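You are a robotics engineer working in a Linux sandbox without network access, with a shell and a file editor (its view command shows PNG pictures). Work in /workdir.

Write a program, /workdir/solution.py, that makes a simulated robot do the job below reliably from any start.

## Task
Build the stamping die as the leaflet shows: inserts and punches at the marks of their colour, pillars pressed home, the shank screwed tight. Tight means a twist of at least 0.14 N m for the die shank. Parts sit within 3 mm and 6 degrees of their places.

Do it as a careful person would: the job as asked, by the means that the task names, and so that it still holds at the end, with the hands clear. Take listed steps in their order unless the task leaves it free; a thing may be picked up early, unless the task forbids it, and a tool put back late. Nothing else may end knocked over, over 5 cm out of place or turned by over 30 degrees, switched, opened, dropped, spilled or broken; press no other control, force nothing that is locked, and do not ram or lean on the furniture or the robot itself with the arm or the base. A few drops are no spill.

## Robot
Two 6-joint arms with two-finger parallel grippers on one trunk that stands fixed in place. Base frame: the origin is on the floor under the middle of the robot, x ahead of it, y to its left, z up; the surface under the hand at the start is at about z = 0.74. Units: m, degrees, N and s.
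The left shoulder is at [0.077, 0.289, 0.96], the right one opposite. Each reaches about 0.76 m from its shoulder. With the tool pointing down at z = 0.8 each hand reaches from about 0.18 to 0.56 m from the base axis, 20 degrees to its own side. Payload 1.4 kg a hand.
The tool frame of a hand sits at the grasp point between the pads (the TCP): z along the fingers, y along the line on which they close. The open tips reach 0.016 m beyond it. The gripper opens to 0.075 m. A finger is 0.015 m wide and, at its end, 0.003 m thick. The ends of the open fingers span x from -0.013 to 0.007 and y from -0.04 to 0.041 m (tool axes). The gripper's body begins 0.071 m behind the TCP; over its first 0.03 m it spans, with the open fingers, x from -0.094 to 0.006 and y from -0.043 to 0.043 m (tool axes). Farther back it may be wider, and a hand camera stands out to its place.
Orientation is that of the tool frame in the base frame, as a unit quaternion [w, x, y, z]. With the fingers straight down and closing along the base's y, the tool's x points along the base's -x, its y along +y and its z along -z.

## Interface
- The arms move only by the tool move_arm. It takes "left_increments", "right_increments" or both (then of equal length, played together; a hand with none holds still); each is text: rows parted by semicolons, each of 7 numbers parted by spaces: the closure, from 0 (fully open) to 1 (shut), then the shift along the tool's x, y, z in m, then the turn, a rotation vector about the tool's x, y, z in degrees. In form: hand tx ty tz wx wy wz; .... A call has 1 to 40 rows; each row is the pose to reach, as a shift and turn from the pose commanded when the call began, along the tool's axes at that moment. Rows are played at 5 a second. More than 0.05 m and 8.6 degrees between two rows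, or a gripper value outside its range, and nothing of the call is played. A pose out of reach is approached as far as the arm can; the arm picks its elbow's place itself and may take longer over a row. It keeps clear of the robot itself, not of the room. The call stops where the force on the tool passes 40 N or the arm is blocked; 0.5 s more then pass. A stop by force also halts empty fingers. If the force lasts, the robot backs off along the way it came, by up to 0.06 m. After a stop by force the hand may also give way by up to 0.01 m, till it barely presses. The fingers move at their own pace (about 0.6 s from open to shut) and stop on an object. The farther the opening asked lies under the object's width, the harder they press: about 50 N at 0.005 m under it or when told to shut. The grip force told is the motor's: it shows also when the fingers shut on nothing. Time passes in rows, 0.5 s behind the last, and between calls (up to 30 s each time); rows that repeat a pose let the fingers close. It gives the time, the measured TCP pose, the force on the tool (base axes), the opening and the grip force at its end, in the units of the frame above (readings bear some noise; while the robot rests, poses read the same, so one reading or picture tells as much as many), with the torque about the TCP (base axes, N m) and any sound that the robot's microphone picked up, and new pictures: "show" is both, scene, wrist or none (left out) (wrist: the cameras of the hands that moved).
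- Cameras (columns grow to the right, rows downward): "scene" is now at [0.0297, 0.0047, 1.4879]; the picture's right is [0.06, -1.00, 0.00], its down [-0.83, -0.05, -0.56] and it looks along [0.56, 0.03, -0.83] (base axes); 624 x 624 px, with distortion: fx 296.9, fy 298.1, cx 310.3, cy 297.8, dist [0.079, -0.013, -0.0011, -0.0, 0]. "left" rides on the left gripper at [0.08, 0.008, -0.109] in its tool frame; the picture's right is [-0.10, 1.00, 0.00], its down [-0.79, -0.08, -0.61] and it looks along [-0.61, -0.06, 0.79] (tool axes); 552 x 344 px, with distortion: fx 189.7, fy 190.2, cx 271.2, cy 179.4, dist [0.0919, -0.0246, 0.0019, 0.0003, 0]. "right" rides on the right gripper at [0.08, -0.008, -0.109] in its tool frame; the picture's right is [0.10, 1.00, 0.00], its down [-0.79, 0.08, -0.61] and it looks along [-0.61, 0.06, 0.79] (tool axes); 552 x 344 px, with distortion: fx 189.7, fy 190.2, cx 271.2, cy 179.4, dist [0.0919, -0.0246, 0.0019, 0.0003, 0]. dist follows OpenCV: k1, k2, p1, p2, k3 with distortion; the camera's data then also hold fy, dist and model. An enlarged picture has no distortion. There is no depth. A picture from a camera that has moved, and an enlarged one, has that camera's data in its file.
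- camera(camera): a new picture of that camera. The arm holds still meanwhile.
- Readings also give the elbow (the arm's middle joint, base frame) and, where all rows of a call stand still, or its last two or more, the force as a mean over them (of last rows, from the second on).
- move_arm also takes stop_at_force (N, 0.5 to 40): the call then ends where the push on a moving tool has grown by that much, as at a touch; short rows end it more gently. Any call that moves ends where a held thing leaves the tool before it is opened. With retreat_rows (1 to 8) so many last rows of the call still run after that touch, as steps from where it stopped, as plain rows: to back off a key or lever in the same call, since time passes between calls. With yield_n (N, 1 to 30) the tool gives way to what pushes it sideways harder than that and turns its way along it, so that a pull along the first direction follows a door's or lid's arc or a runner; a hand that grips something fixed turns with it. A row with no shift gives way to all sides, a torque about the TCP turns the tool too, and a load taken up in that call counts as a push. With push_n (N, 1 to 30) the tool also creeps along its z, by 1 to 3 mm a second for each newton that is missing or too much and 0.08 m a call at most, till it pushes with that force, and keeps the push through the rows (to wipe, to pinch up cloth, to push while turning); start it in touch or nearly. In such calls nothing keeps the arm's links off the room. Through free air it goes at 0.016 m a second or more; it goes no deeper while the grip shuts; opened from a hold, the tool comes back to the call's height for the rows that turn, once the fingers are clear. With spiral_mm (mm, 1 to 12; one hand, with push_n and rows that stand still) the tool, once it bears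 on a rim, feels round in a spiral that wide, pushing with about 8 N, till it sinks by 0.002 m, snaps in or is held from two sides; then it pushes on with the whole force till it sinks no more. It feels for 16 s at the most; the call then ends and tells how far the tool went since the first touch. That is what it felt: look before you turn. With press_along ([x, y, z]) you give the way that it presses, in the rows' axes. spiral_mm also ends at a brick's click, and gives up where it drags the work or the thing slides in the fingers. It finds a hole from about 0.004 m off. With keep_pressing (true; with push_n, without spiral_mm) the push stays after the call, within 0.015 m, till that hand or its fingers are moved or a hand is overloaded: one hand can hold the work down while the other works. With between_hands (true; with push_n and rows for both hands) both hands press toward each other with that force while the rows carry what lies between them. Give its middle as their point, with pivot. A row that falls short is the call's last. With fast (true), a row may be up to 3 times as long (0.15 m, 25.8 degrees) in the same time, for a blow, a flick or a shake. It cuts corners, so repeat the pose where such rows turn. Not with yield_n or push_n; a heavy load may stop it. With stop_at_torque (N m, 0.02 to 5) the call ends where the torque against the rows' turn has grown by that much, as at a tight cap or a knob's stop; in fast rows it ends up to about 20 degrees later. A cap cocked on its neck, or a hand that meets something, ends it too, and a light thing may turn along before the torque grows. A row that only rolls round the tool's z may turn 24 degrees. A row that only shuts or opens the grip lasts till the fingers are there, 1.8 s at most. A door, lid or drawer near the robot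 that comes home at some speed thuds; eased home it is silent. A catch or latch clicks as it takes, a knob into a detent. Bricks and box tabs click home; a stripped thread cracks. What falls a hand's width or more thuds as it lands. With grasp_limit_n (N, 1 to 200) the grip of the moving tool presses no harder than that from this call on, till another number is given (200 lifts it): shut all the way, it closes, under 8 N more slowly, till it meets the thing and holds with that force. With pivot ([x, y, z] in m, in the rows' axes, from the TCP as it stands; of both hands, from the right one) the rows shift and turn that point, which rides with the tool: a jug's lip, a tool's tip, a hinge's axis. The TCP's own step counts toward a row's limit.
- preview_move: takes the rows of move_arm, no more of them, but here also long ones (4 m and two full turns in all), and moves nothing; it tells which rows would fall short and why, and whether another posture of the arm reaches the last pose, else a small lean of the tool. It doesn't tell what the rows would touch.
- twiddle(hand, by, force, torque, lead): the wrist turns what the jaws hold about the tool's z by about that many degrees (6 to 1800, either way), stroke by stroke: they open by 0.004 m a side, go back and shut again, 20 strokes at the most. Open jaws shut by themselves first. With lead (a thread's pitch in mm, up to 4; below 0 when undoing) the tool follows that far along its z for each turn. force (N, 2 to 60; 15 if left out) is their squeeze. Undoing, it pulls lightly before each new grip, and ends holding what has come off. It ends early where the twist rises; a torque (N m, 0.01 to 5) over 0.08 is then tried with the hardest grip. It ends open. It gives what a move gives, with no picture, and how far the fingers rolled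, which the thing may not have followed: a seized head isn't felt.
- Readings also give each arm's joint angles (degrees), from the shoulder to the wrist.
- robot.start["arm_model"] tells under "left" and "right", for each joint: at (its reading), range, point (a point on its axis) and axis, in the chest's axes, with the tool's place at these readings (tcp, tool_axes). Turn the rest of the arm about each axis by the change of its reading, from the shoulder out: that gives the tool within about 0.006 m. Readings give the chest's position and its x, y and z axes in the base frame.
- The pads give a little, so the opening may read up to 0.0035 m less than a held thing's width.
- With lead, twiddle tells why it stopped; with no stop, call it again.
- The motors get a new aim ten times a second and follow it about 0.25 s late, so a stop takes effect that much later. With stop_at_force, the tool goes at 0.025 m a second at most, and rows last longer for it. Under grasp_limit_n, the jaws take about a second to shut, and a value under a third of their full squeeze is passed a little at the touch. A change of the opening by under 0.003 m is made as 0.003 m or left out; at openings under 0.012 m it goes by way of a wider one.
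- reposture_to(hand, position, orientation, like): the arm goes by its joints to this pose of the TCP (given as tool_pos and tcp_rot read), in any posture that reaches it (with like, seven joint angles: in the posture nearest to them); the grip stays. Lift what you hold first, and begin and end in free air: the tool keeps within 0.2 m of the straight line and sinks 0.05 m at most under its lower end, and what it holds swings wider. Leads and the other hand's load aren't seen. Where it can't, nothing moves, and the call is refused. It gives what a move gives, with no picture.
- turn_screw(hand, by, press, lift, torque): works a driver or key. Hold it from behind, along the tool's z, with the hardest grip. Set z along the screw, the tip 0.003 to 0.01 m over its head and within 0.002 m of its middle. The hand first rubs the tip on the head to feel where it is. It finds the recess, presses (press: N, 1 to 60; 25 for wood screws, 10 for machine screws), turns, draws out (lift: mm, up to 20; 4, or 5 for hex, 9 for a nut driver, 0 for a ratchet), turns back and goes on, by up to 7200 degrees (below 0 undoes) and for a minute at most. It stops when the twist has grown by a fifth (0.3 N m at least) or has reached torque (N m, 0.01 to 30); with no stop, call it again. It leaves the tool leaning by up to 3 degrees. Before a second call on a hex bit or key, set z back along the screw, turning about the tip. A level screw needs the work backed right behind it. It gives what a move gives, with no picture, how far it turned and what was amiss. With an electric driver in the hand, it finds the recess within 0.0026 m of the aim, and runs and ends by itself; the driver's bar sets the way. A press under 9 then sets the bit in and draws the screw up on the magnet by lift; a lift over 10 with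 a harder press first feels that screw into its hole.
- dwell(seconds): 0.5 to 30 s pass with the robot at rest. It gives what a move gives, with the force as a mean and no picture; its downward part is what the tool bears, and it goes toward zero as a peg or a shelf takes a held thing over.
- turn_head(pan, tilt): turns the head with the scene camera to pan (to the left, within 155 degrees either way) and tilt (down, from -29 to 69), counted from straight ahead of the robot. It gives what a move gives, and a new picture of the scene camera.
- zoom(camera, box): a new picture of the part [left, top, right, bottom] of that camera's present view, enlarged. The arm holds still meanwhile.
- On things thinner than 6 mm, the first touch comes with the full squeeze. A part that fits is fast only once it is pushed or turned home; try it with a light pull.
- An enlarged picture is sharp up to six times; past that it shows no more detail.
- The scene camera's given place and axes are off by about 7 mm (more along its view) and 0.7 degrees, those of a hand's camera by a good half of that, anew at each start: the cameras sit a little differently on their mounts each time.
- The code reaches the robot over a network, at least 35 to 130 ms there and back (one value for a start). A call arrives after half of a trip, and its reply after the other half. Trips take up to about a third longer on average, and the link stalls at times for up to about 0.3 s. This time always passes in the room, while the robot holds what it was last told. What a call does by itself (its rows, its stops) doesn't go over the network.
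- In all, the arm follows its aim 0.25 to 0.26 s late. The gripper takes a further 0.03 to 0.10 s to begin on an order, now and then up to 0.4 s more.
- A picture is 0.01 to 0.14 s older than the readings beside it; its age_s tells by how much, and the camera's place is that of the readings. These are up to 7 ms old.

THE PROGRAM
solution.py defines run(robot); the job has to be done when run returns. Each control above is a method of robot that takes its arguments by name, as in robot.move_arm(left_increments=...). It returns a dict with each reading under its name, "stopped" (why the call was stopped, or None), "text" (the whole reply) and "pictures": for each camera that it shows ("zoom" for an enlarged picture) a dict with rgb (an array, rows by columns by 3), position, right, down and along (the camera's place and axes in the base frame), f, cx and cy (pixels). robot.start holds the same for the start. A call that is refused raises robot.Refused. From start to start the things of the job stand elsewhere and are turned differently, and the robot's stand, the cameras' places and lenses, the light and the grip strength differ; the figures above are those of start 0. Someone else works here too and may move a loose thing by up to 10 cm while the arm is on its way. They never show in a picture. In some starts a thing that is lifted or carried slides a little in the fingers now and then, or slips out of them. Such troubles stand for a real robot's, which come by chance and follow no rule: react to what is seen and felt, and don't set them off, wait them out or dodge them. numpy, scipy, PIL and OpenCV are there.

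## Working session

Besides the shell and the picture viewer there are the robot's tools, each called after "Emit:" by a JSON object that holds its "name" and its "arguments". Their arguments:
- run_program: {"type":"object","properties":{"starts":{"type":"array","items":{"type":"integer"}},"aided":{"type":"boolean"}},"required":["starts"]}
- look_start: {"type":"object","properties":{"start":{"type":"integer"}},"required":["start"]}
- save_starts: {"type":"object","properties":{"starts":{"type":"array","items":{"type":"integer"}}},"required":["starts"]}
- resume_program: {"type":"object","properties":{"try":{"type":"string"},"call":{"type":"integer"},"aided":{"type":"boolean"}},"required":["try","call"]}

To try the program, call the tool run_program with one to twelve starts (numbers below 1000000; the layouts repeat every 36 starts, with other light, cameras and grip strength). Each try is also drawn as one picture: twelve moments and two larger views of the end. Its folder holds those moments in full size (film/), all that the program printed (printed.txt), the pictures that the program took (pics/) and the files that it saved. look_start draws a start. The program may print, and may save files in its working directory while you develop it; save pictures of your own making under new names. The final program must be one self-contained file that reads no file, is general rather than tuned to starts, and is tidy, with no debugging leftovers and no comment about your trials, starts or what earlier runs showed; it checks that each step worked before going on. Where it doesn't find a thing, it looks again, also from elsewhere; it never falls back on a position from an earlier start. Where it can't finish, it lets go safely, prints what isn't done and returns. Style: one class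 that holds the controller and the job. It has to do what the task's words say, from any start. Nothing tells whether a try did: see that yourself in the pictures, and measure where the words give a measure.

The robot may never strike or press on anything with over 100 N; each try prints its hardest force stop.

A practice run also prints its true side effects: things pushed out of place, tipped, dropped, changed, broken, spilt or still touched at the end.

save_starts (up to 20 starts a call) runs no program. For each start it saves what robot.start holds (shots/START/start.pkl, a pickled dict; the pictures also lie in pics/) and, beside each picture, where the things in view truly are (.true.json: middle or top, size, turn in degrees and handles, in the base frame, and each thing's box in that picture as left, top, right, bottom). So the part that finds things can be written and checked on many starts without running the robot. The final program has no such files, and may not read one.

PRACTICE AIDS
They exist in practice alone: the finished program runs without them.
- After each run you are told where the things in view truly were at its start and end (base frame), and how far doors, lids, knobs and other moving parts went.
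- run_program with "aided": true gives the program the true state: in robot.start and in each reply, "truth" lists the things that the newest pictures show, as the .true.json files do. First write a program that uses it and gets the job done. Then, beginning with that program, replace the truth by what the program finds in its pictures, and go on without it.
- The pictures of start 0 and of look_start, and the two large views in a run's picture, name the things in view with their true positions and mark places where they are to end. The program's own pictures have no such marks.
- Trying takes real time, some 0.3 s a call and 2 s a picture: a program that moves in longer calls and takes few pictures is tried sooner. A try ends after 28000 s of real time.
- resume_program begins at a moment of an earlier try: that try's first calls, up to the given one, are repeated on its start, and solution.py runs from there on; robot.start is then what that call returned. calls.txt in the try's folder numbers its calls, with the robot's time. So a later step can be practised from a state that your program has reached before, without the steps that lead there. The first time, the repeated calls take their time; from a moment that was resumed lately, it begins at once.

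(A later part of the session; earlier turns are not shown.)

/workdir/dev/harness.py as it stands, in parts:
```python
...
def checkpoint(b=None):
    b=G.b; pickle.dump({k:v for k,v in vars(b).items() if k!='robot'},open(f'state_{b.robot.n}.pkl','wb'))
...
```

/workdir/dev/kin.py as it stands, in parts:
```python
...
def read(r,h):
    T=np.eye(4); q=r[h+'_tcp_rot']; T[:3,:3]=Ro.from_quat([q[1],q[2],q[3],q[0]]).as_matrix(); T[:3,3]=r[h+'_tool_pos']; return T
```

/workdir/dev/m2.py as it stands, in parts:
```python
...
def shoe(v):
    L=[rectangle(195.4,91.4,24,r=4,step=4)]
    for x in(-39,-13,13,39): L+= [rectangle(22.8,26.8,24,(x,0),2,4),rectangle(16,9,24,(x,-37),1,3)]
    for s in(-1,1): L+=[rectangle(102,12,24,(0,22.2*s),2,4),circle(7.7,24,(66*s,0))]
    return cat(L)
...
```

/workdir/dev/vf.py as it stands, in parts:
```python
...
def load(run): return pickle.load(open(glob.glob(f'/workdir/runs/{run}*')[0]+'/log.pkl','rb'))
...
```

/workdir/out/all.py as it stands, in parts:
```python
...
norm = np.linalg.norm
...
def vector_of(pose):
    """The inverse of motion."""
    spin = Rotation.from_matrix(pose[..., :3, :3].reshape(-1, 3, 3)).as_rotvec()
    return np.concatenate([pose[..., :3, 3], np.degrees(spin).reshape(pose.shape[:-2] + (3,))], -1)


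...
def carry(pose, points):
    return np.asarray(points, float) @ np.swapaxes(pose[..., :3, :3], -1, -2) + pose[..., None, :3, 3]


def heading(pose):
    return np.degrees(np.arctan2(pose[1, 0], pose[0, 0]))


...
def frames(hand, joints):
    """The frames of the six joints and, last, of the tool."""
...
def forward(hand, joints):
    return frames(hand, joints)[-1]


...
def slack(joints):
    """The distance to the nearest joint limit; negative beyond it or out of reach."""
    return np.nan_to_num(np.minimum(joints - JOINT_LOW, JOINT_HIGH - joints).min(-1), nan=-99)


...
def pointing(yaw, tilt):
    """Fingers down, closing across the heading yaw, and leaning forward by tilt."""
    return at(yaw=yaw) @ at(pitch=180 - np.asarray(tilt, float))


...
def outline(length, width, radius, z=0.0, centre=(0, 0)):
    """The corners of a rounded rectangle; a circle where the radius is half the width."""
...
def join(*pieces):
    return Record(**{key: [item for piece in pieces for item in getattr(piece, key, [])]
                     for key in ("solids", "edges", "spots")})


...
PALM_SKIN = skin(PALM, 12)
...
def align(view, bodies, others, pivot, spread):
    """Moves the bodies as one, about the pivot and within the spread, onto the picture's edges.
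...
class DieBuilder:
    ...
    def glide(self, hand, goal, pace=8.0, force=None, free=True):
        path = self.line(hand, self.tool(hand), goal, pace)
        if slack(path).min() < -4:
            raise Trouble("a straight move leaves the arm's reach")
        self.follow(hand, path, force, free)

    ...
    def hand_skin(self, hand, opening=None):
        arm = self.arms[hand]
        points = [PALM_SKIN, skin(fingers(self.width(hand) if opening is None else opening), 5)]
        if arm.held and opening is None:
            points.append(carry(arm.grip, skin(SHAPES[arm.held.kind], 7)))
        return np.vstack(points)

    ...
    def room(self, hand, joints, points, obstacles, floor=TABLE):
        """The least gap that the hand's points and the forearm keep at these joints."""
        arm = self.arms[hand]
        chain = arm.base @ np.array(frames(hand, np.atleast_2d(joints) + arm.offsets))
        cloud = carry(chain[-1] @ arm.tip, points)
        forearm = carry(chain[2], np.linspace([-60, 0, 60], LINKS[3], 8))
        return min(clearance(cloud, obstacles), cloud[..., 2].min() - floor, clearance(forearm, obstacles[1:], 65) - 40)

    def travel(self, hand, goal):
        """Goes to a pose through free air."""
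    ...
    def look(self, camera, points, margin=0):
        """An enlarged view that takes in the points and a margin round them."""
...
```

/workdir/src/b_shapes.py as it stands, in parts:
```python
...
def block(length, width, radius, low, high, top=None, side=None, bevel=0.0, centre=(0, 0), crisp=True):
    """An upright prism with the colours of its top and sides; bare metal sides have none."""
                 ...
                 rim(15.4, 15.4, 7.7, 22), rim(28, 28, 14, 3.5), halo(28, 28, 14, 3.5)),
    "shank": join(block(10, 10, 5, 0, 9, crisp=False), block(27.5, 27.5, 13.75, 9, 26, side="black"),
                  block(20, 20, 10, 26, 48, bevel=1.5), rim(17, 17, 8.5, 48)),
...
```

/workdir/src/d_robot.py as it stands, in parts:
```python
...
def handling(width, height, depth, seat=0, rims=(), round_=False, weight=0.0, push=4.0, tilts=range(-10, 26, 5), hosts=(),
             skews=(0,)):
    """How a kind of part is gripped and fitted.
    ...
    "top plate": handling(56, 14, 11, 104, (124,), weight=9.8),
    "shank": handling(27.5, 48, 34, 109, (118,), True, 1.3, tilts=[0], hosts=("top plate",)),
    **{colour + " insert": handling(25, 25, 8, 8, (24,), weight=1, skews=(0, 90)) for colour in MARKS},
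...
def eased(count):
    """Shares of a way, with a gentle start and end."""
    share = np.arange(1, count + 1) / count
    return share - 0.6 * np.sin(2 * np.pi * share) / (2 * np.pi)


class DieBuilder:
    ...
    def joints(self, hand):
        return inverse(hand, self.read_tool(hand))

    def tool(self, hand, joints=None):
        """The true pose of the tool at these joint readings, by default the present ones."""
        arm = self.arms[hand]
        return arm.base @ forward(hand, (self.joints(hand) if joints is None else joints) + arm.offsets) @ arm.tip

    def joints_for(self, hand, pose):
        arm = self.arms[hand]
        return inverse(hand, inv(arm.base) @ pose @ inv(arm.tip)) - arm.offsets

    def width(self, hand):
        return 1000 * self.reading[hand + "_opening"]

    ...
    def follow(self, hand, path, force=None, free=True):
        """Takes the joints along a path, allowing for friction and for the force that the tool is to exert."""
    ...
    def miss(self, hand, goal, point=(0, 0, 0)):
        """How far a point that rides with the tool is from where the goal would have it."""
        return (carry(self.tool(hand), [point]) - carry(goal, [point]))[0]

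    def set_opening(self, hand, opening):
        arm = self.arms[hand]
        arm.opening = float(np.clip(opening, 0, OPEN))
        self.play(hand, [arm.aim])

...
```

View /workdir/out/m.png

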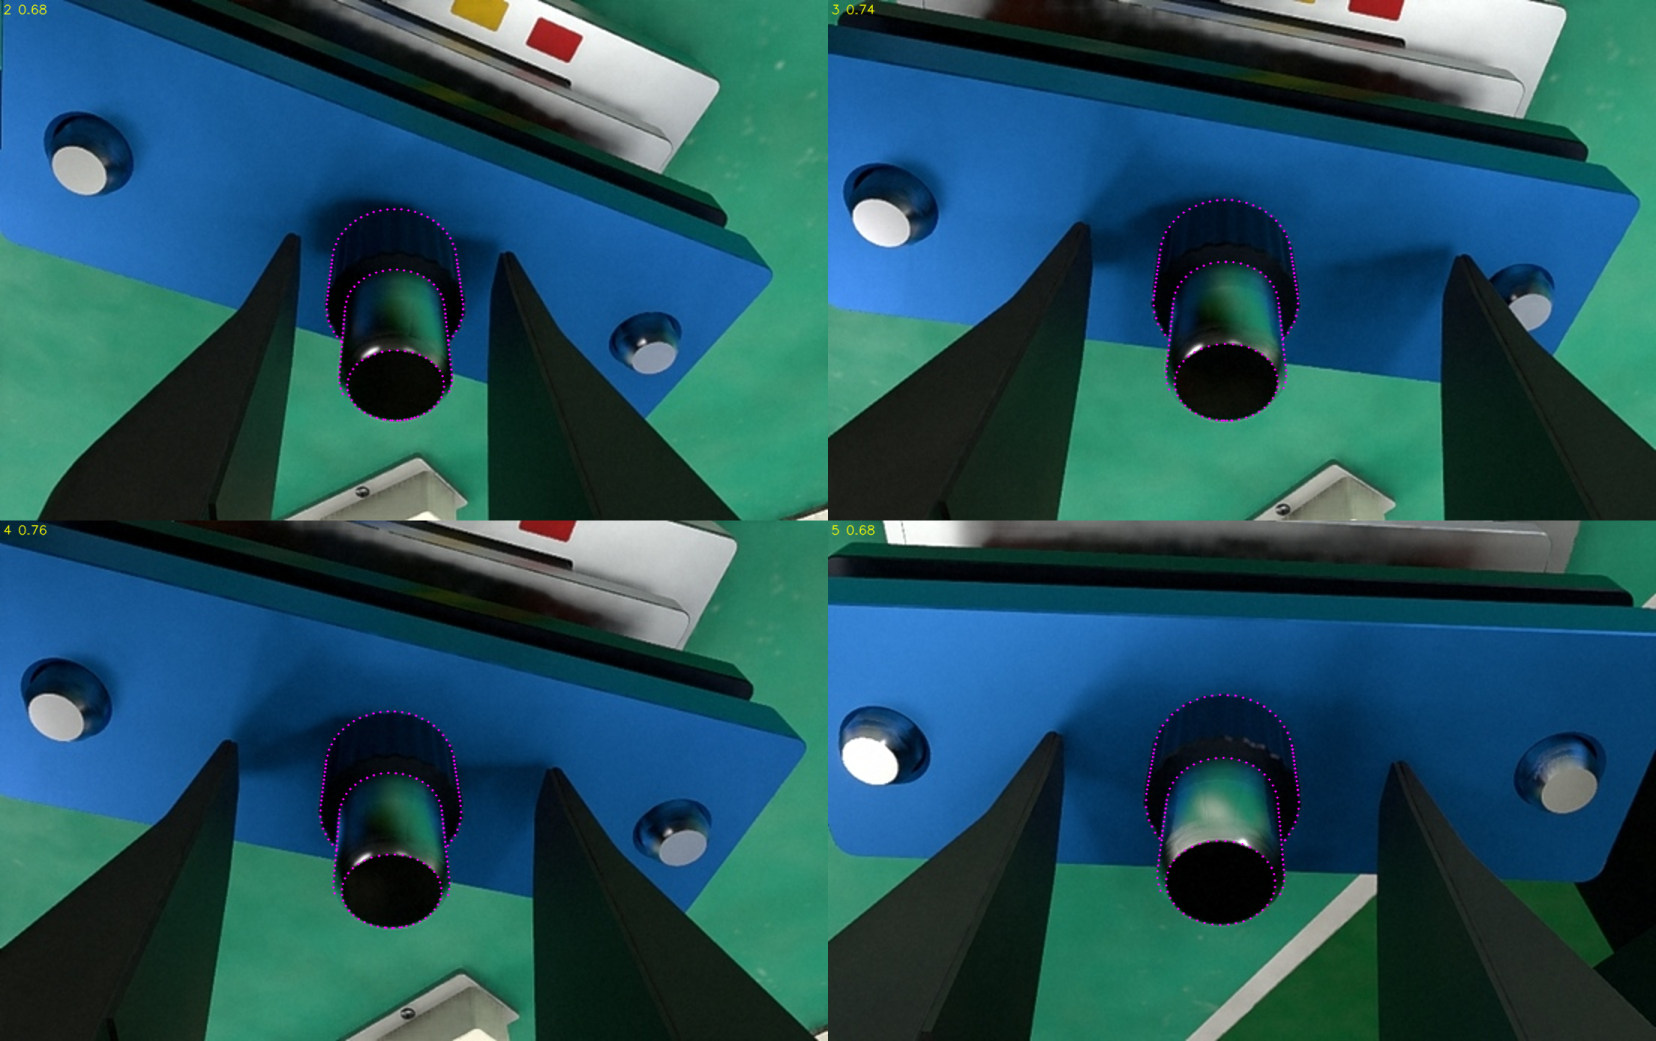

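```bash
cd /workdir
python3 - <<'E'
def sub(f,a,b,n=1):
    s=open(f).read(); assert s.count(a)>=1,(f,a); open(f,'w').write(s.replace(a,b) if n==0 else s.replace(a,b,n))
d='src/d_robot.py'
sub(d,'handling(27.5, 48, 34, 109,','handling(27.5, 48, 33, 107,')
sub('src/b_shapes.py','0, 9, crisp=False), block(27.5, 27.5, 13.75, 9, 26','0, 11, crisp=False), block(27.5, 27.5, 13.75, 11, 26')
E
cat > dev/cfg.py <<'E'
STATE='024_start0/state_573.pkl'
def main(b):
    hand='right'; arm=b.arms[hand]; part=arm.held
    P=b.tool(hand); j=b.joints(hand); yaw0=heading(P)+180+j[5]
    def pose(roll,z): return at(*P[:2,3],P[2,3]+z)@pointing(yaw0-roll,0)
    say(b.joints_for(hand,pose(-100,0)),b.joints_for(hand,pose(100,0)))
    b.robot.move_arm(right_increments='1 0 0 0 0 0 0',grasp_limit_n=15)
    z=0; now=j[5]
    for k in range(7):
        b.set_opening(hand,42)
        b.follow(hand,b.joints_for(hand,np.array([pose(r,z) for r in now+(-100-now)*eased(30)]))); say('back',b.miss(hand,pose(-100,z)),b.reading[hand+'_torque'])
        b.set_opening(hand,0); now=-100; out=[]
        for r in range(-80,101,20) if k>=4 else (100,):
            b.follow(hand,b.joints_for(hand,np.array([pose(a,z) for a in np.linspace(now,r,(r-now)//6+1)[1:]])),free=False); now=r
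            out.append((b.reading[hand+'_torque'][2],round(float(vector_of(inv(pose(r,z))@b.tool(hand))[5]),1)))
        say(k,b.miss(hand,pose(now,z)),b.width(hand),b.reading[hand+'_gripper_force'],b.reading[hand+'_contact_force'],out)
        z-=.6
    checkpoint()
    b.robot.move_arm(right_increments='1 0 0 0 0 0 0',grasp_limit_n=200)
    b.set_opening(hand,42); b.follow(hand,b.joints_for(hand,np.array([pose(r,z) for r in now+(0-now)*eased(16)])));b.set_opening(hand,0); out=[]
    for r in range(2,60,2):
        b.follow(hand,b.joints_for(hand,pose(r,z))[None],free=False); out.append((b.reading[hand+'_torque'][2],round(float(vector_of(inv(pose(0,z))@b.tool(hand))[5]),1)))
    say(out)
E
```

```text
(no output)
```

Emit:
{"name": "resume_program", "arguments": {"try": "024_start0", "call": 573, "aided": true}}

```text
start 0: the program ran to its end; ended at 1239 s after 49 calls; force stops 0; side effects: none; picture: runs/025_start0/film.png
truly, at the start (base frame, m): die shoe middle [0.366, 0.093, 0.752], turned -148.0 degrees; strip guide middle [0.702, 0.436, 0.754], turned 39.0 degrees; die spring middle [0.634, -0.172, 0.756], turned -119.0 degrees; bronze bush middle [0.427, -0.047, 0.751], turned 161.0 degrees; strip guide middle [0.591, 0.126, 0.754], turned 46.0 degrees; die spring middle [0.408, -0.101, 0.756], turned 20.0 degrees; bronze bush middle [0.653, -0.251, 0.751], turned -141.0 degrees; pilot insert middle [0.343, -0.253, 0.752], turned 129.0 degrees; pilot punch middle [0.54, -0.282, 0.778], turned -90.0 degrees; slot insert middle [0.582, -0.015, 0.752], turned 54.0 degrees; slot punch middle [0.54, -0.199, 0.779], turned -90.0 degrees; form insert middle [0.407, -0.179, 0.752], turned 7.0 degrees; form punch middle [0.54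, -0.324, 0.778], turned -90.0 degrees; parting insert middle [0.352, -0.135, 0.752], turned -119.0 degrees; parting punch middle [0.54, -0.24, 0.778], turned -90.0 degrees; stripper plate middle [0.302, 0.34, 0.745], turned -85.0 degrees
truly, at the end (base frame, m): die shoe middle [0.343, 0.017, 0.752], turned -148.0 degrees; strip guide middle [0.331, 0.036, 0.762], turned 32.0 degrees; stripper plate middle [0.343, 0.017, 0.781], turned -148.0 degrees; punch plate middle [0.343, 0.017, 0.827], turned -148.0 degrees; top plate middle [0.343, 0.017, 0.851], turned 32.0 degrees; guide pillar middle [0.287, -0.018, 0.806], turned -58.0 degrees; die shank middle [0.343, 0.017, 0.871], turned 143.0 degrees; leaflet middle [0.789, 0.155, 0.873], turned -89.0 degrees
[573 t1098 f0] [ 54.98  36.61  77.88  65.07  -0.59 -88.27] [43.13 34.06 82.29 63.2  -0.19 99.88]
[577 t1110 f0] back [-0.94  1.09  0.87] [-0.03, -0.04, -0.03]
[580 t1120 f0] 0 [ 4.22 -5.61  0.24] 27.1 11.6 [1.4, 0.4, 1.1] [(-0.01, -0.0)]
[583 t1131 f0] back [-0.34  0.78  0.68] [-0.01, 0.03, -0.03]
[586 t1141 f0] 1 [ 3.53 -4.24 -1.08] 27.4 13.3 [0.1, 1.1, 0.1] [(0.05, -0.3)]
[589 t1152 f0] back [ 0.46 -0.24  0.1 ] [-0.04, -0.05, -0.02]
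[592 t1162 f0] 2 [ 4.23 -5.04 -0.56] 26.9 9.7 [1.6, 1.3, 0.3] [(0.01, -0.0)]
[595 t1173 f0] back [-0.32  1.15 -0.32] [0.01, 0.02, 0.01]
[598 t1183 f0] 3 [ 3.74 -4.45 -1.47] 27.4 13.5 [0.1, -0.3, 0.0] [(0.05, -0.3)]
[601 t1194 f0] back [-1.1   1.24 -0.32] [0.01, -0.02, -0.03]
[612 t1214 f0] 4 [ 3.64 -4.65 -0.58] 26.9 11.8 [2.0, -0.3, 0.8] [(0.03, -0.5), (0.05, -0.6), (0.0, -0.8), (0.04, -0.5), (0.06, -0.3), (0.07, -0.4), (0.06, -0.4), (0.07, -0.3), (0.04, -0.4), (0.05, -0.3)]
[615 t1225 f0] back [ 0.58 -0.35  0.51] [-0.03, 0.01, -0.06]
Traceback (most recent call last):
  File "/workdir/dev/harness.py", line 71, in run
    try: cfg['main'](b)
         ~~~~~~~~~~~^^^
  File "<string>", line 14, in main
  File "/workdir/out/all.py", line 721, in follow
    self.play(hand, self.limited(hand, path + self.give(hand, path, forces) + lags))
    ~~~~~~~~~^^^^^^^^^^^^^^^^^^^^^^^^^^^^^^^^^^^^^^^^^^^^^^^^^^^^^^^^^^^^^^^^^^^^^^^
  File "/workdir/dev/harness.py", line 49, in g
    try: r=f(self,*a,**k)
           ~^^^^^^^^^^^^^
  File "/workdir/out/all.py", line 692, in play
    raise Trouble(self.reading["stopped"] or "a move fell short")
lib.Trouble: stopped in row 6 (right hand): the held thing left the tool; the commanded pose is now the measured one
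[622 t1239 f0] real 165 cpu 1
```

```bash
cd /workdir/dev; python3 - <<'E'
from vf import *
L=load('025')['log']
for d in L[-10:]:
    print(d['n'],d['right_joint angles'],d['right_torque'],d['right_contact_force'],d['right_opening'],d['right_gripper_force'],d['right_tool_pos'],d.get('heard'),d['time_s'])
E
```

```text
613 [42.8, 34.1, 0.0, 82.7, 62.8, 90.4, 99.5] [-0.03, 0.02, 0.02] [0.6, 0.0, -0.5] 0.042 0.1 [0.3413, 0.0183, 0.881] None 1214.9
614 [48.7, 48.1, 0.0, 59.0, 72.5, 89.5, 0.3] [0.0, -0.04, 0.02] [-0.8, -0.8, 0.6] 0.042 0.1 [0.3399, 0.0213, 0.8809] None 1220.3
615 [54.9, 36.6, 0.0, 78.5, 64.4, 89.4, -88.7] [-0.03, 0.01, -0.06] [0.9, 1.1, -0.3] 0.042 0.0 [0.3395, 0.0241, 0.8817] None 1225.2
616 [55.0, 36.5, 0.0, 78.6, 64.2, 89.4, -88.7] [0.01, 0.01, -0.02] [0.2, 0.7, -0.6] 0.0269 12.7 [0.3388, 0.0249, 0.8819] None 1227.4
617 [54.4, 40.5, 0.0, 72.0, 67.1, 89.5, -69.3] [0.06, -0.1, 0.06] [-0.1, -0.8, 0.0] 0.0269 13.1 [0.3409, 0.0243, 0.8817] None 1229.2
618 [53.4, 43.6, 0.0, 66.7, 68.7, 89.7, -50.3] [-0.02, 0.1, 0.03] [2.5, 1.5, 1.3] 0.0269 12.3 [0.3424, 0.0247, 0.8819] None 1230.9
619 [51.8, 46.3, 0.0, 62.0, 70.6, 89.7, -32.0] [0.0, 0.03, 0.09] [-2.0, -2.5, 0.1] 0.0269 12.6 [0.3434, 0.0237, 0.881] None 1232.7
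620 [50.0, 48.3, 0.0, 58.5, 72.1, 89.9, -14.7] [-0.04, 0.0, 0.27] [3.1, 2.7, 1.8] 0.0269 13.4 [0.345, 0.0233, 0.8814] None 1234.5
621 [48.2, 48.3, 0.0, 58.4, 71.2, 90.3, 4.0] [0.01, 0.05, 0.17] [-0.1, -1.7, -0.3] 0.0266 10.4 [0.3477, 0.0248, 0.8808] None 1236.2
622 [45.7, 46.8, 0.0, 60.7, 67.3, 91.4, 23.3] [0.01, -0.02, 0.0] [-0.1, 0.5, 0.0] 0.0 38.9 [0.3613, 0.0286, 0.8807] None 1239.4
```

View /workdir/runs/025_start0/film.png

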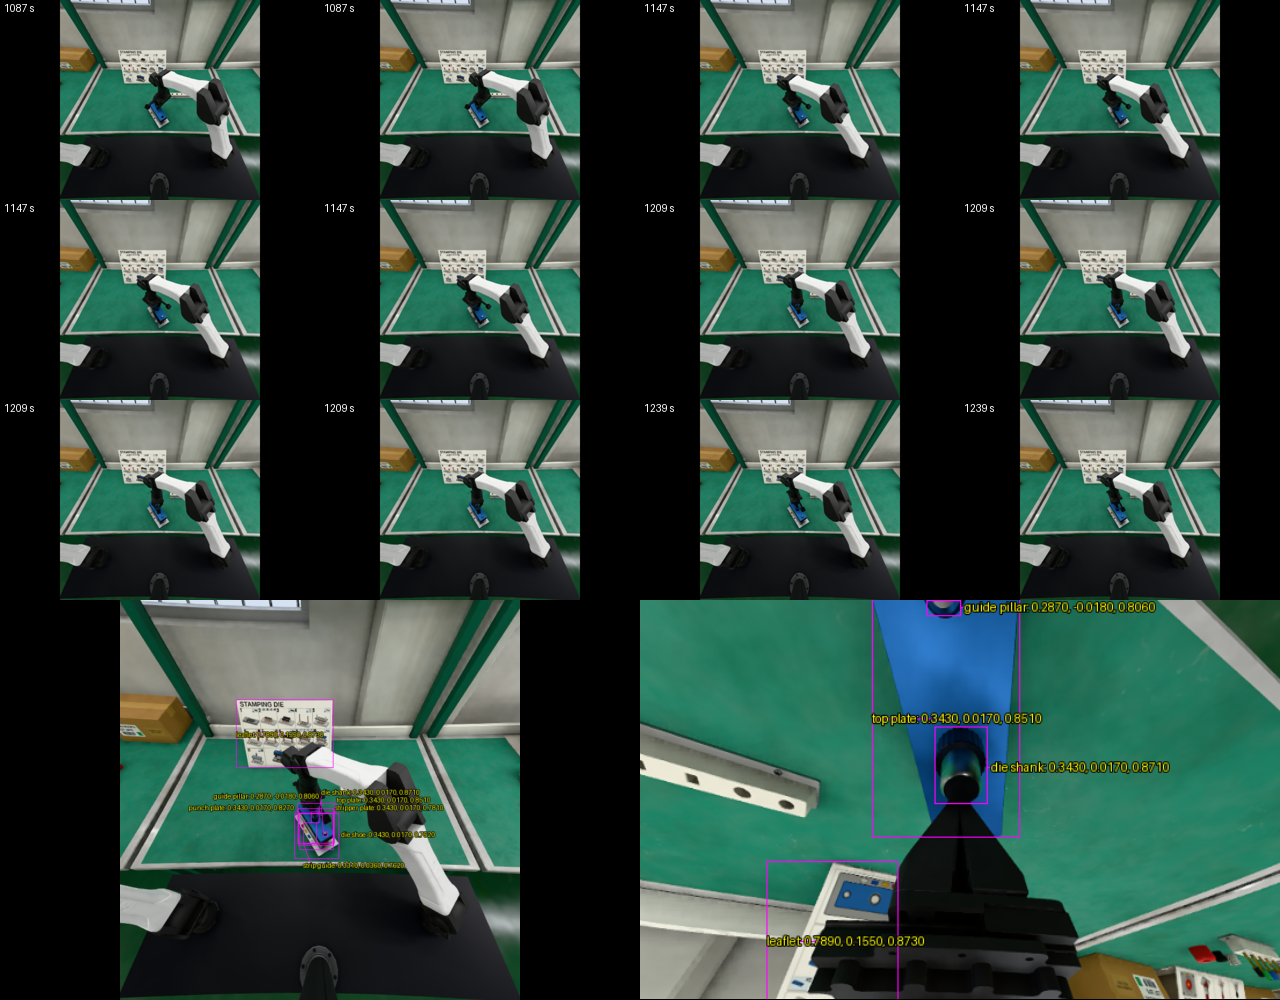

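```bash
cd /workdir; cp runs/025_start0/state_622.pkl runs/025_start0/state_615.pkl; cat > dev/cfg.py <<'E'
STATE='025_start0/state_615.pkl'
def main(b):
    hand='right'; arm=b.arms[hand]; part=arm.held
    L=pickle.load(open('/workdir/runs/025_start0/log.pkl','rb'))['log']; d=[d for d in L if d['n']==616][0]
    arm.aim=d['aims'][hand]; arm.lost=False; arm.opening=42; b.reading=b.robot.move_arm(right_increments='0.44 0 0 0 0 0 0',grasp_limit_n=200)
    part.pose=b.shoe.pose@at(z=107); arm.held=None
    S=part.pose; v=b.look(hand,carry(b.shoe.pose,outline(60,60,0,135)),15); f=align(v,[(SHAPES['shank'],S)],v.own,S,(3,3,3,.5,.5,.5)); S=f.move@S
    P=b.tool(hand); j=b.joints(hand); yaw0=heading(P)+180+j[5]; say(P[:3,3],S[:3,3])
    def pose(roll): return at(*S[:2,3],P[2,3])@pointing(yaw0-roll,0)
    b.glide(hand,pose(-90)); b.set_opening(hand,0); out=[]
    b.follow(hand,b.joints_for(hand,np.array([pose(r) for r in np.linspace(-90,-50,8)])),free=False)
    for r in range(-48,30,2):
        b.follow(hand,b.joints_for(hand,pose(r))[None],free=False); out.append((r,b.reading[hand+'_torque'][2],round(float(vector_of(inv(pose(0))@b.tool(hand))[5]),1)))
        if b.reading.get('heard') or out[-1][1]>1.0: break
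    say(out,b.miss(hand,pose(r)),b.reading[hand+'_gripper_force'])
E
```

```text
(no output)
```

Emit:
{"name": "resume_program", "arguments": {"try": "025_start0", "call": 615, "aided": true}}

```text
start 0: the program ran to its end; ended at 1261 s after 44 calls; force stops 0; side effects: pd shank is still touched; picture: runs/026_start0/film.png
truly, at the start (base frame, m): die shoe middle [0.366, 0.093, 0.752], turned -148.0 degrees; strip guide middle [0.702, 0.436, 0.754], turned 39.0 degrees; die spring middle [0.634, -0.172, 0.756], turned -119.0 degrees; bronze bush middle [0.427, -0.047, 0.751], turned 161.0 degrees; strip guide middle [0.591, 0.126, 0.754], turned 46.0 degrees; die spring middle [0.408, -0.101, 0.756], turned 20.0 degrees; bronze bush middle [0.653, -0.251, 0.751], turned -141.0 degrees; pilot insert middle [0.343, -0.253, 0.752], turned 129.0 degrees; pilot punch middle [0.54, -0.282, 0.778], turned -90.0 degrees; slot insert middle [0.582, -0.015, 0.752], turned 54.0 degrees; slot punch middle [0.54, -0.199, 0.779], turned -90.0 degrees; form insert middle [0.407, -0.179, 0.752], turned 7.0 degrees; form punch middle [0.54, -0.324, 0.778], turned -90.0 degrees; parting insert middle [0.352, -0.135, 0.752], turned -119.0 degrees; parting punch middle [0.54, -0.24, 0.778], turned -90.0 degrees; stripper plate middle [0.302, 0.34, 0.745], turned -85.0 degrees
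truly, at the end (base frame, m): die shoe middle [0.343, 0.017, 0.752], turned -148.0 degrees; strip guide middle [0.355, -0.002, 0.762], turned 32.0 degrees; strip guide middle [0.331, 0.036, 0.762], turned 32.0 degrees; stripper plate middle [0.343, 0.017, 0.781], turned -148.0 degrees; punch plate middle [0.343, 0.017, 0.827], turned -148.0 degrees; top plate middle [0.343, 0.017, 0.851], turned 32.0 degrees; guide pillar middle [0.399, 0.052, 0.806], turned -109.0 degrees; guide pillar middle [0.287, -0.018, 0.806], turned -58.0 degrees; die shank middle [0.343, 0.017, 0.871], turned 136.0 degrees
[617 t1226 f1] [340.14  19.   878.31] [341.72  16.   847.74]
[659 t1261 f1] [(-48, 0.06, -48.7), (-46, 0.04, -46.5), (-44, -0.01, -44.7), (-42, 0.03, -42.4), (-40, 0.03, -40.6), (-38, 0.04, -38.6), (-36, 0.06, -36.7), (-34, 0.06, -34.4), (-32, 0.06, -32.8), (-30, 0.1, -30.6), (-28, 0.06, -28.9), (-26, 0.14, -26.9), (-24, 0.15, -24.8), (-22, 0.13, -23.4), (-20, 0.18, -21.4), (-18, 0.18, -19.1), (-16, 0.19, -17.6), (-14, 0.21, -15.4), (-12, 0.21, -13.5), (-10, 0.28, -11.9), (-8, 0.26, -9.9), (-6, 0.29, -7.7), (-4, 0.29, -6.1), (-2, 0.48, -5.2), (0, 0.67, -4.4), (2, 0.79, -3.2), (4, 0.65, -0.5), (6, 0.57, 2.0), (8, 0.51, 4.4), (10, 0.45, 6.8), (12, 0.4, 9.0), (14, 0.31, 11.8), (16, 0.27, 13.8), (18, 0.2, 16.3), (20, 0.17, 18.7), (22, 0.27, 20.0), (24, 0.37, 21.6), (26, 0.48, 22.9), (28, 0.59, 24.2)] [ 2.26 -0.59  0.1 ] 49.9
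[659 t1261 f1] real 80 cpu 1
```

```bash
cd /workdir
cat > dev/cfg.py <<'E'
def main(b):
    b.use(None); h='left'
    b.travel(h,at(340,250,860)@pointing(0,0)); rng=np.random.default_rng(1); out=[]
    pts=b.hand_skin(h)
    while len(out)<400:
        P=at(rng.uniform(140,290),rng.uniform(-50,560),rng.uniform(752,900))@pointing(rng.uniform(-180,180),rng.uniform(-35,50))
        j=b.joints_for(h,P)
        if slack(j)<2: continue
        rm=b.room(h,j,pts,[TRUNK],TABLE-30)
        if rm<-3: continue
        path=forward(h,np.linspace(b.arms[h].aim,j,7)[1:])
        st=vector_of(inv(forward(h,b.arms[h].aim))@path)*[1e-3,1e-3,1e-3,1,1,1]
        try: t=b.robot._r.preview_move(left_increments=';'.join('0 '+' '.join(f'{v:.5f}' for v in s) for s in st))['text']
        except Exception as e: t='EXC '+str(e)
        out.append((j,rm,t))
    pickle.dump(out,open('prev.pkl','wb'))
E
```

```text
(no output)
```

Emit:
{"name": "run_program", "arguments": {"starts": [2]}}

```text
start 2: the program ran to its end; ended at 72 s after 406 calls; force stops 0; side effects: none; picture: runs/027_start2/film.png
truly, at the start (base frame, m): die shoe middle [0.394, -0.091, 0.752], turned -152.0 degrees; strip guide middle [0.367, 0.328, 0.754], turned 21.0 degrees; die spring middle [0.212, -0.097, 0.756], turned 116.0 degrees; bronze bush middle [0.534, -0.489, 0.751], turned -148.0 degrees; strip guide middle [0.517, 0.379, 0.754], turned 35.0 degrees; die spring middle [0.186, -0.377, 0.756], turned 72.0 degrees; bronze bush middle [0.361, -0.235, 0.751], turned -85.0 degrees; pilot insert middle [0.29, -0.342, 0.752], turned 110.0 degrees; pilot punch middle [0.44, -0.382, 0.778], turned -90.0 degrees; slot insert middle [0.174, -0.193, 0.752], turned -74.0 degrees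; slot punch middle [0.44, -0.299, 0.779], turned -90.0 degrees; form insert middle [0.291, -0.29, 0.752], turned -144.0 degrees; form punch middle [0.44, -0.424, 0.778], turned -90.0 degrees; parting insert middle [0.236, -0.314, 0.752], turned 97.0 degrees; parting punch middle [0.44, -0.34, 0.778], turned -90.0 degrees; stripper plate middle [0.214, 0.161, 0.745], turned 72.0 degrees
truly, at the end (base frame, m): die shoe middle [0.394, -0.091, 0.752], turned -152.0 degrees; strip guide middle [0.367, 0.328, 0.754], turned 21.0 degrees; die spring middle [0.212, -0.097, 0.756], turned 116.0 degrees; bronze bush middle [0.534, -0.489, 0.751], turned -148.0 degrees; strip guide middle [0.517, 0.379, 0.754], turned 35.0 degrees; die spring middle [0.186, -0.377, 0.756], turned 72.0 degrees; bronze bush middle [0.361, -0.235, 0.751], turned -85.0 degrees; pilot insert middle [0.29, -0.342, 0.752], turned 110.0 degrees; pilot punch middle [0.44, -0.382, 0.778], turned -90.0 degrees; slot insert middle [0.174, -0.193, 0.752], turned -74.0 degrees; slot punch middle [0.44, -0.299, 0.779], turned -90.0 degrees; form insert middle [0.291, -0.29, 0.752], turned -144.0 degrees; form punch middle [0.44, -0.424, 0.778], turned -90.0 degrees; parting insert middle [0.236, -0.314, 0.752], turned 97.0 degrees; parting punch middle [0.44, -0.34, 0.778], turned -90.0 degrees; stripper plate middle [0.214, 0.161, 0.745], turned 72.0 degrees
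[6 t26 f0] real 41 cpu 2
```

```bash
cd /workdir/dev; cat > s9.py <<'E'
from lib import *
import re,collections
O=pickle.load(open('/workdir/runs/027_start2/prev.pkl','rb'))
print(collections.Counter(re.sub(r'[-\d.]+','#',t)[:170] for j,r,t in O).most_common(6))
bad=np.array(['body' in t or 'itself' in t for j,r,t in O]); J=np.array([o[0] for o in O]); R=np.array([o[1] for o in O])
for a,b in ((-3,0),(0,5),(5,10),(10,15),(15,20),(20,24.9),(24.9,26)): m=(R>=a)&(R<b); print(a,b,m.sum(),bad[m].sum())
for (j,r,t),bb in zip(O,bad):
    if bb and r>8:
        F=frames('left',j); print(j.round(),round(r),F[-1][:3,3].round(),F[3][:3,3].round(),F[4][:3,3].round(),re.findall(r'row \d+:[^;]*; short by [\d.]+ m',t)[:1])
E
python3 s9.py | cut -c1-220 | head -50
```

```text
[('every row is in reach', 355), ("left hand would fall short: row # (row #: the arm would meet the robot's body; short by # m and # degrees; no clear posture reaches the last pose from here; it does with ", 29), ("left 
-3 0 16 3
0 5 25 13
5 10 30 10
10 15 27 7
15 20 29 6
20 24.9 24 1
24.9 26 249 4
[ -5. -15. 152.  42.  -0.  -5.] 18 [182. 286. 834.] [ 221.  286. 1076.] [ 222.  285. 1002.] ["row 5: the arm would meet the robot's body; short by 0.019 m"]
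[ 71.  -3. 157.   7.  41.  63.] 8 [205. 481. 809.] [ 114.  457. 1029.] [121. 479. 959.] ["row 6: the arm would meet the robot's body; short by 0.007 m"]
[ 37.   0. 167. -29. -15. -16.] 13 [247. 482. 792.] [165. 381. 998.] [204. 410. 943.] ["row 6: the arm would meet the robot's body; short by 0.039 m"]
[-35.   7. 149.  21.   2.  36.] 8 [224. 208. 782.] [ 230.  181. 1025.] [234. 178. 951.] ["row 6: the arm would meet the robot's body; short by 0.003 m"]
[  83.   14.  161.   -1.   26. -105.] 11 [195. 487. 776.] [ 81. 465. 978.] [ 82. 474. 905.] ["row 5: the arm would meet the robot's body; short by 0.027 m"]
[ 41.   6. 149.  22. -12. -75.] 10 [223. 432. 780.] [ 216.  435. 1026.] [220. 438. 952.] ["row 6: the arm would meet the robot's body; short by 0.015 m"]
[ -6. -19. 141.  57.  -0.  -9.] 25 [193. 278. 888.] [ 233.  280. 1129.] [ 235.  280. 1055.] ["row 6: the arm would meet the robot's body; short by 0.022 m"]
[  1. -16. 150.  42.  -0.  -0.] 25 [196. 302. 844.] [ 225.  303. 1086.] [ 230.  303. 1012.] ["row 5: the arm would meet the robot's body; short by 0.013 m"]
[ 56.   5. 163. -31.   7.   7.] 9 [230. 525. 788.] [146. 425. 995.] [174. 467. 940.] ["row 5: the arm would meet the robot's body; short by 0.044 m"]
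[ 60.  16. 142.  26.   9. -71.] 18 [224. 451. 780.] [ 179.  508. 1011.] [177. 504. 937.] ["row 6: the arm would meet the robot's body; short by 0.014 m"]
[-26. -35. 147.  47.   0.   1.] 19 [205. 230. 899.] [ 165.  249. 1139.] [ 189.  238. 1070.] ["row 5: the arm would meet the robot's body; short by 0.009 m"]
[ 64.  33. 135.  28.  28. -58.] 25 [246. 424. 764.] [181. 544. 952.] [172. 526. 881.] ["row 6: the arm would meet the robot's body; short by 0.004 m"]
[ 73.   9. 127.  59.  14. -42.] 14 [178. 456. 874.] [ 139.  563. 1086.] [ 133.  544. 1014.] ["row 6: the arm would meet the robot's body; short by 0.029 m"]
[-42.  12. 155.  -7.  13.  31.] 13 [226. 132. 754.] [200. 174. 994.] [219. 157. 924.] ["row 6: the arm would meet the robot's body; short by 0.008 m"]
[  3.   9. 156.  22.  25. 105.] 17 [228. 276. 758.] [ 242.  309. 1000.] [234. 309. 926.] ["row 6: the arm would meet the robot's body; short by 0.005 m"]
[ 56. -16. 140.  52.  -1. -16.] 14 [156. 425. 883.] [ 163.  452. 1126.] [ 166.  456. 1052.] ["row 6: the arm would meet the robot's body; short by 0.006 m"]
[-25. -33. 146.  47.  -9. -24.] 25 [217. 236. 900.] [ 173.  246. 1140.] [ 196.  236. 1070.] ["row 6: the arm would meet the robot's body; short by 0.011 m"]
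[ 23.  -9. 147.  41.   0.   1.] 12 [197. 359. 839.] [ 233.  374. 1080.] [ 235.  374. 1006.] ["row 6: the arm would meet the robot's body; short by 0.026 m"]
[-52.  19. 137.  24.  -0.  55.] 10 [233. 141. 771.] [ 221.   97. 1011.] [220.  97. 937.] ["row 6: the arm would meet the robot's body; short by 0.011 m"]
[ 77.  12. 153.   8.  40.  79.] 20 [181. 494. 769.] [104. 491. 998.] [106. 500. 924.] ["row 6: the arm would meet the robot's body; short by 0.034 m"]
[ -3.   6. 144.  44.  -2.   9.] 18 [182. 307. 819.] [ 282.  290. 1041.] [264. 291. 969.] ["row 6: the arm would meet the robot's body; short by 0.01 m"]
[-11. -32. 153.  41.  -5. -16.] 23 [209. 273. 865.] [ 179.  276. 1108.] [ 200.  272. 1037.] ["row 5: the arm would meet the robot's body; short by 0.016 m"]
```

```bash
cd /workdir/dev; cat > s9.py <<'E'
from lib import *
O=pickle.load(open('/workdir/runs/027_start2/prev.pkl','rb'))
bad=np.array(['body' in t for j,r,t in O]); J=np.array([o[0] for o in O])
T=forward('left',J); C=carry(T,PALM_SKIN)
def box(xm,zl,zh,ym):
    d=np.stack([C[...,0]-xm,np.maximum(zl-C[...,2],C[...,2]-zh),C[...,1]-ym],-1); return (norm(np.maximum(d,0),axis=-1)+np.minimum(d.max(-1),0)).min(1)
def cyl(r,zl,zh):
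    d=np.stack([np.hypot(C[...,0]-60,C[...,1]-300)-r,np.maximum(zl-C[...,2],C[...,2]-zh)],-1); return (norm(np.maximum(d,0),axis=-1)+np.minimum(d.max(-1),0)).min(1)
B={k:box(*k) for k in itertools.product((140,155,165,175),(835,850,865),(897,915,930),(415,435,455))}
Y={k:cyl(*k) for k in itertools.product((0,60,80,100,120),(880,),(960,1000,1050))}
R=[]
for kb,vb in B.items():
    for ky,vy in Y.items():
        v=np.minimum(vb,vy); ex=v<2.5
        R.append((4*(bad&~ex).sum()+(ex&~bad).sum(),(bad&~ex).sum(),(ex&~bad).sum(),kb,ky))
R.sort(key=lambda r:r[0])
for r in R[:6]: print(r)
v=np.minimum(B[R[0][3]],Y[R[0][4]])
for j,x,t in zip(J[bad&(v>=2.5)],v[bad&(v>=2.5)],np.array([o[2] for o in O])[bad&(v>=2.5)]): print(j.round(),round(x),t[27:110])
E
python3 s9.py | cut -c1-220 | head -50
```

```text
(np.int64(53), np.int64(6), np.int64(29), (165, 835, 897, 455), (60, 880, 1000))
(np.int64(53), np.int64(6), np.int64(29), (165, 835, 897, 455), (60, 880, 1050))
(np.int64(56), np.int64(5), np.int64(36), (165, 835, 897, 455), (80, 880, 1000))
(np.int64(56), np.int64(5), np.int64(36), (165, 835, 897, 455), (80, 880, 1050))
(np.int64(56), np.int64(7), np.int64(28), (165, 865, 897, 455), (60, 880, 1000))
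(np.int64(56), np.int64(7), np.int64(28), (165, 865, 897, 455), (60, 880, 1050))
[ 49.  -8. 139.  48.  -0. -30.] 25  row 6 (row 6: the arm would meet the robot's body; short by 0.018 m and 7.0 degree
[-31.  12. 137.  37.  31. -80.] 20  row 6 (row 6: the arm would meet the robot's body; short by 0.012 m and 4.0 degree
[ 73.   9. 127.  59.  14. -42.] 39  row 6 (row 6: the arm would meet the robot's body; short by 0.029 m and 15.0 degre
[  3.   9. 156.  22.  25. 105.] 10  row 6 (row 6: the arm would meet the robot's body; short by 0.005 m and 4.0 degree
[  7.  -0. 137.  59.   7. -22.] 5  row 6 (row 6: the arm would meet the robot's body; short by 0.006 m and 1.0 degree
[ 20. -11. 159.  20. -26. -65.] 4  row 6 (row 6: the arm would meet the robot's body; short by 0.016 m and 7.0 degree
```

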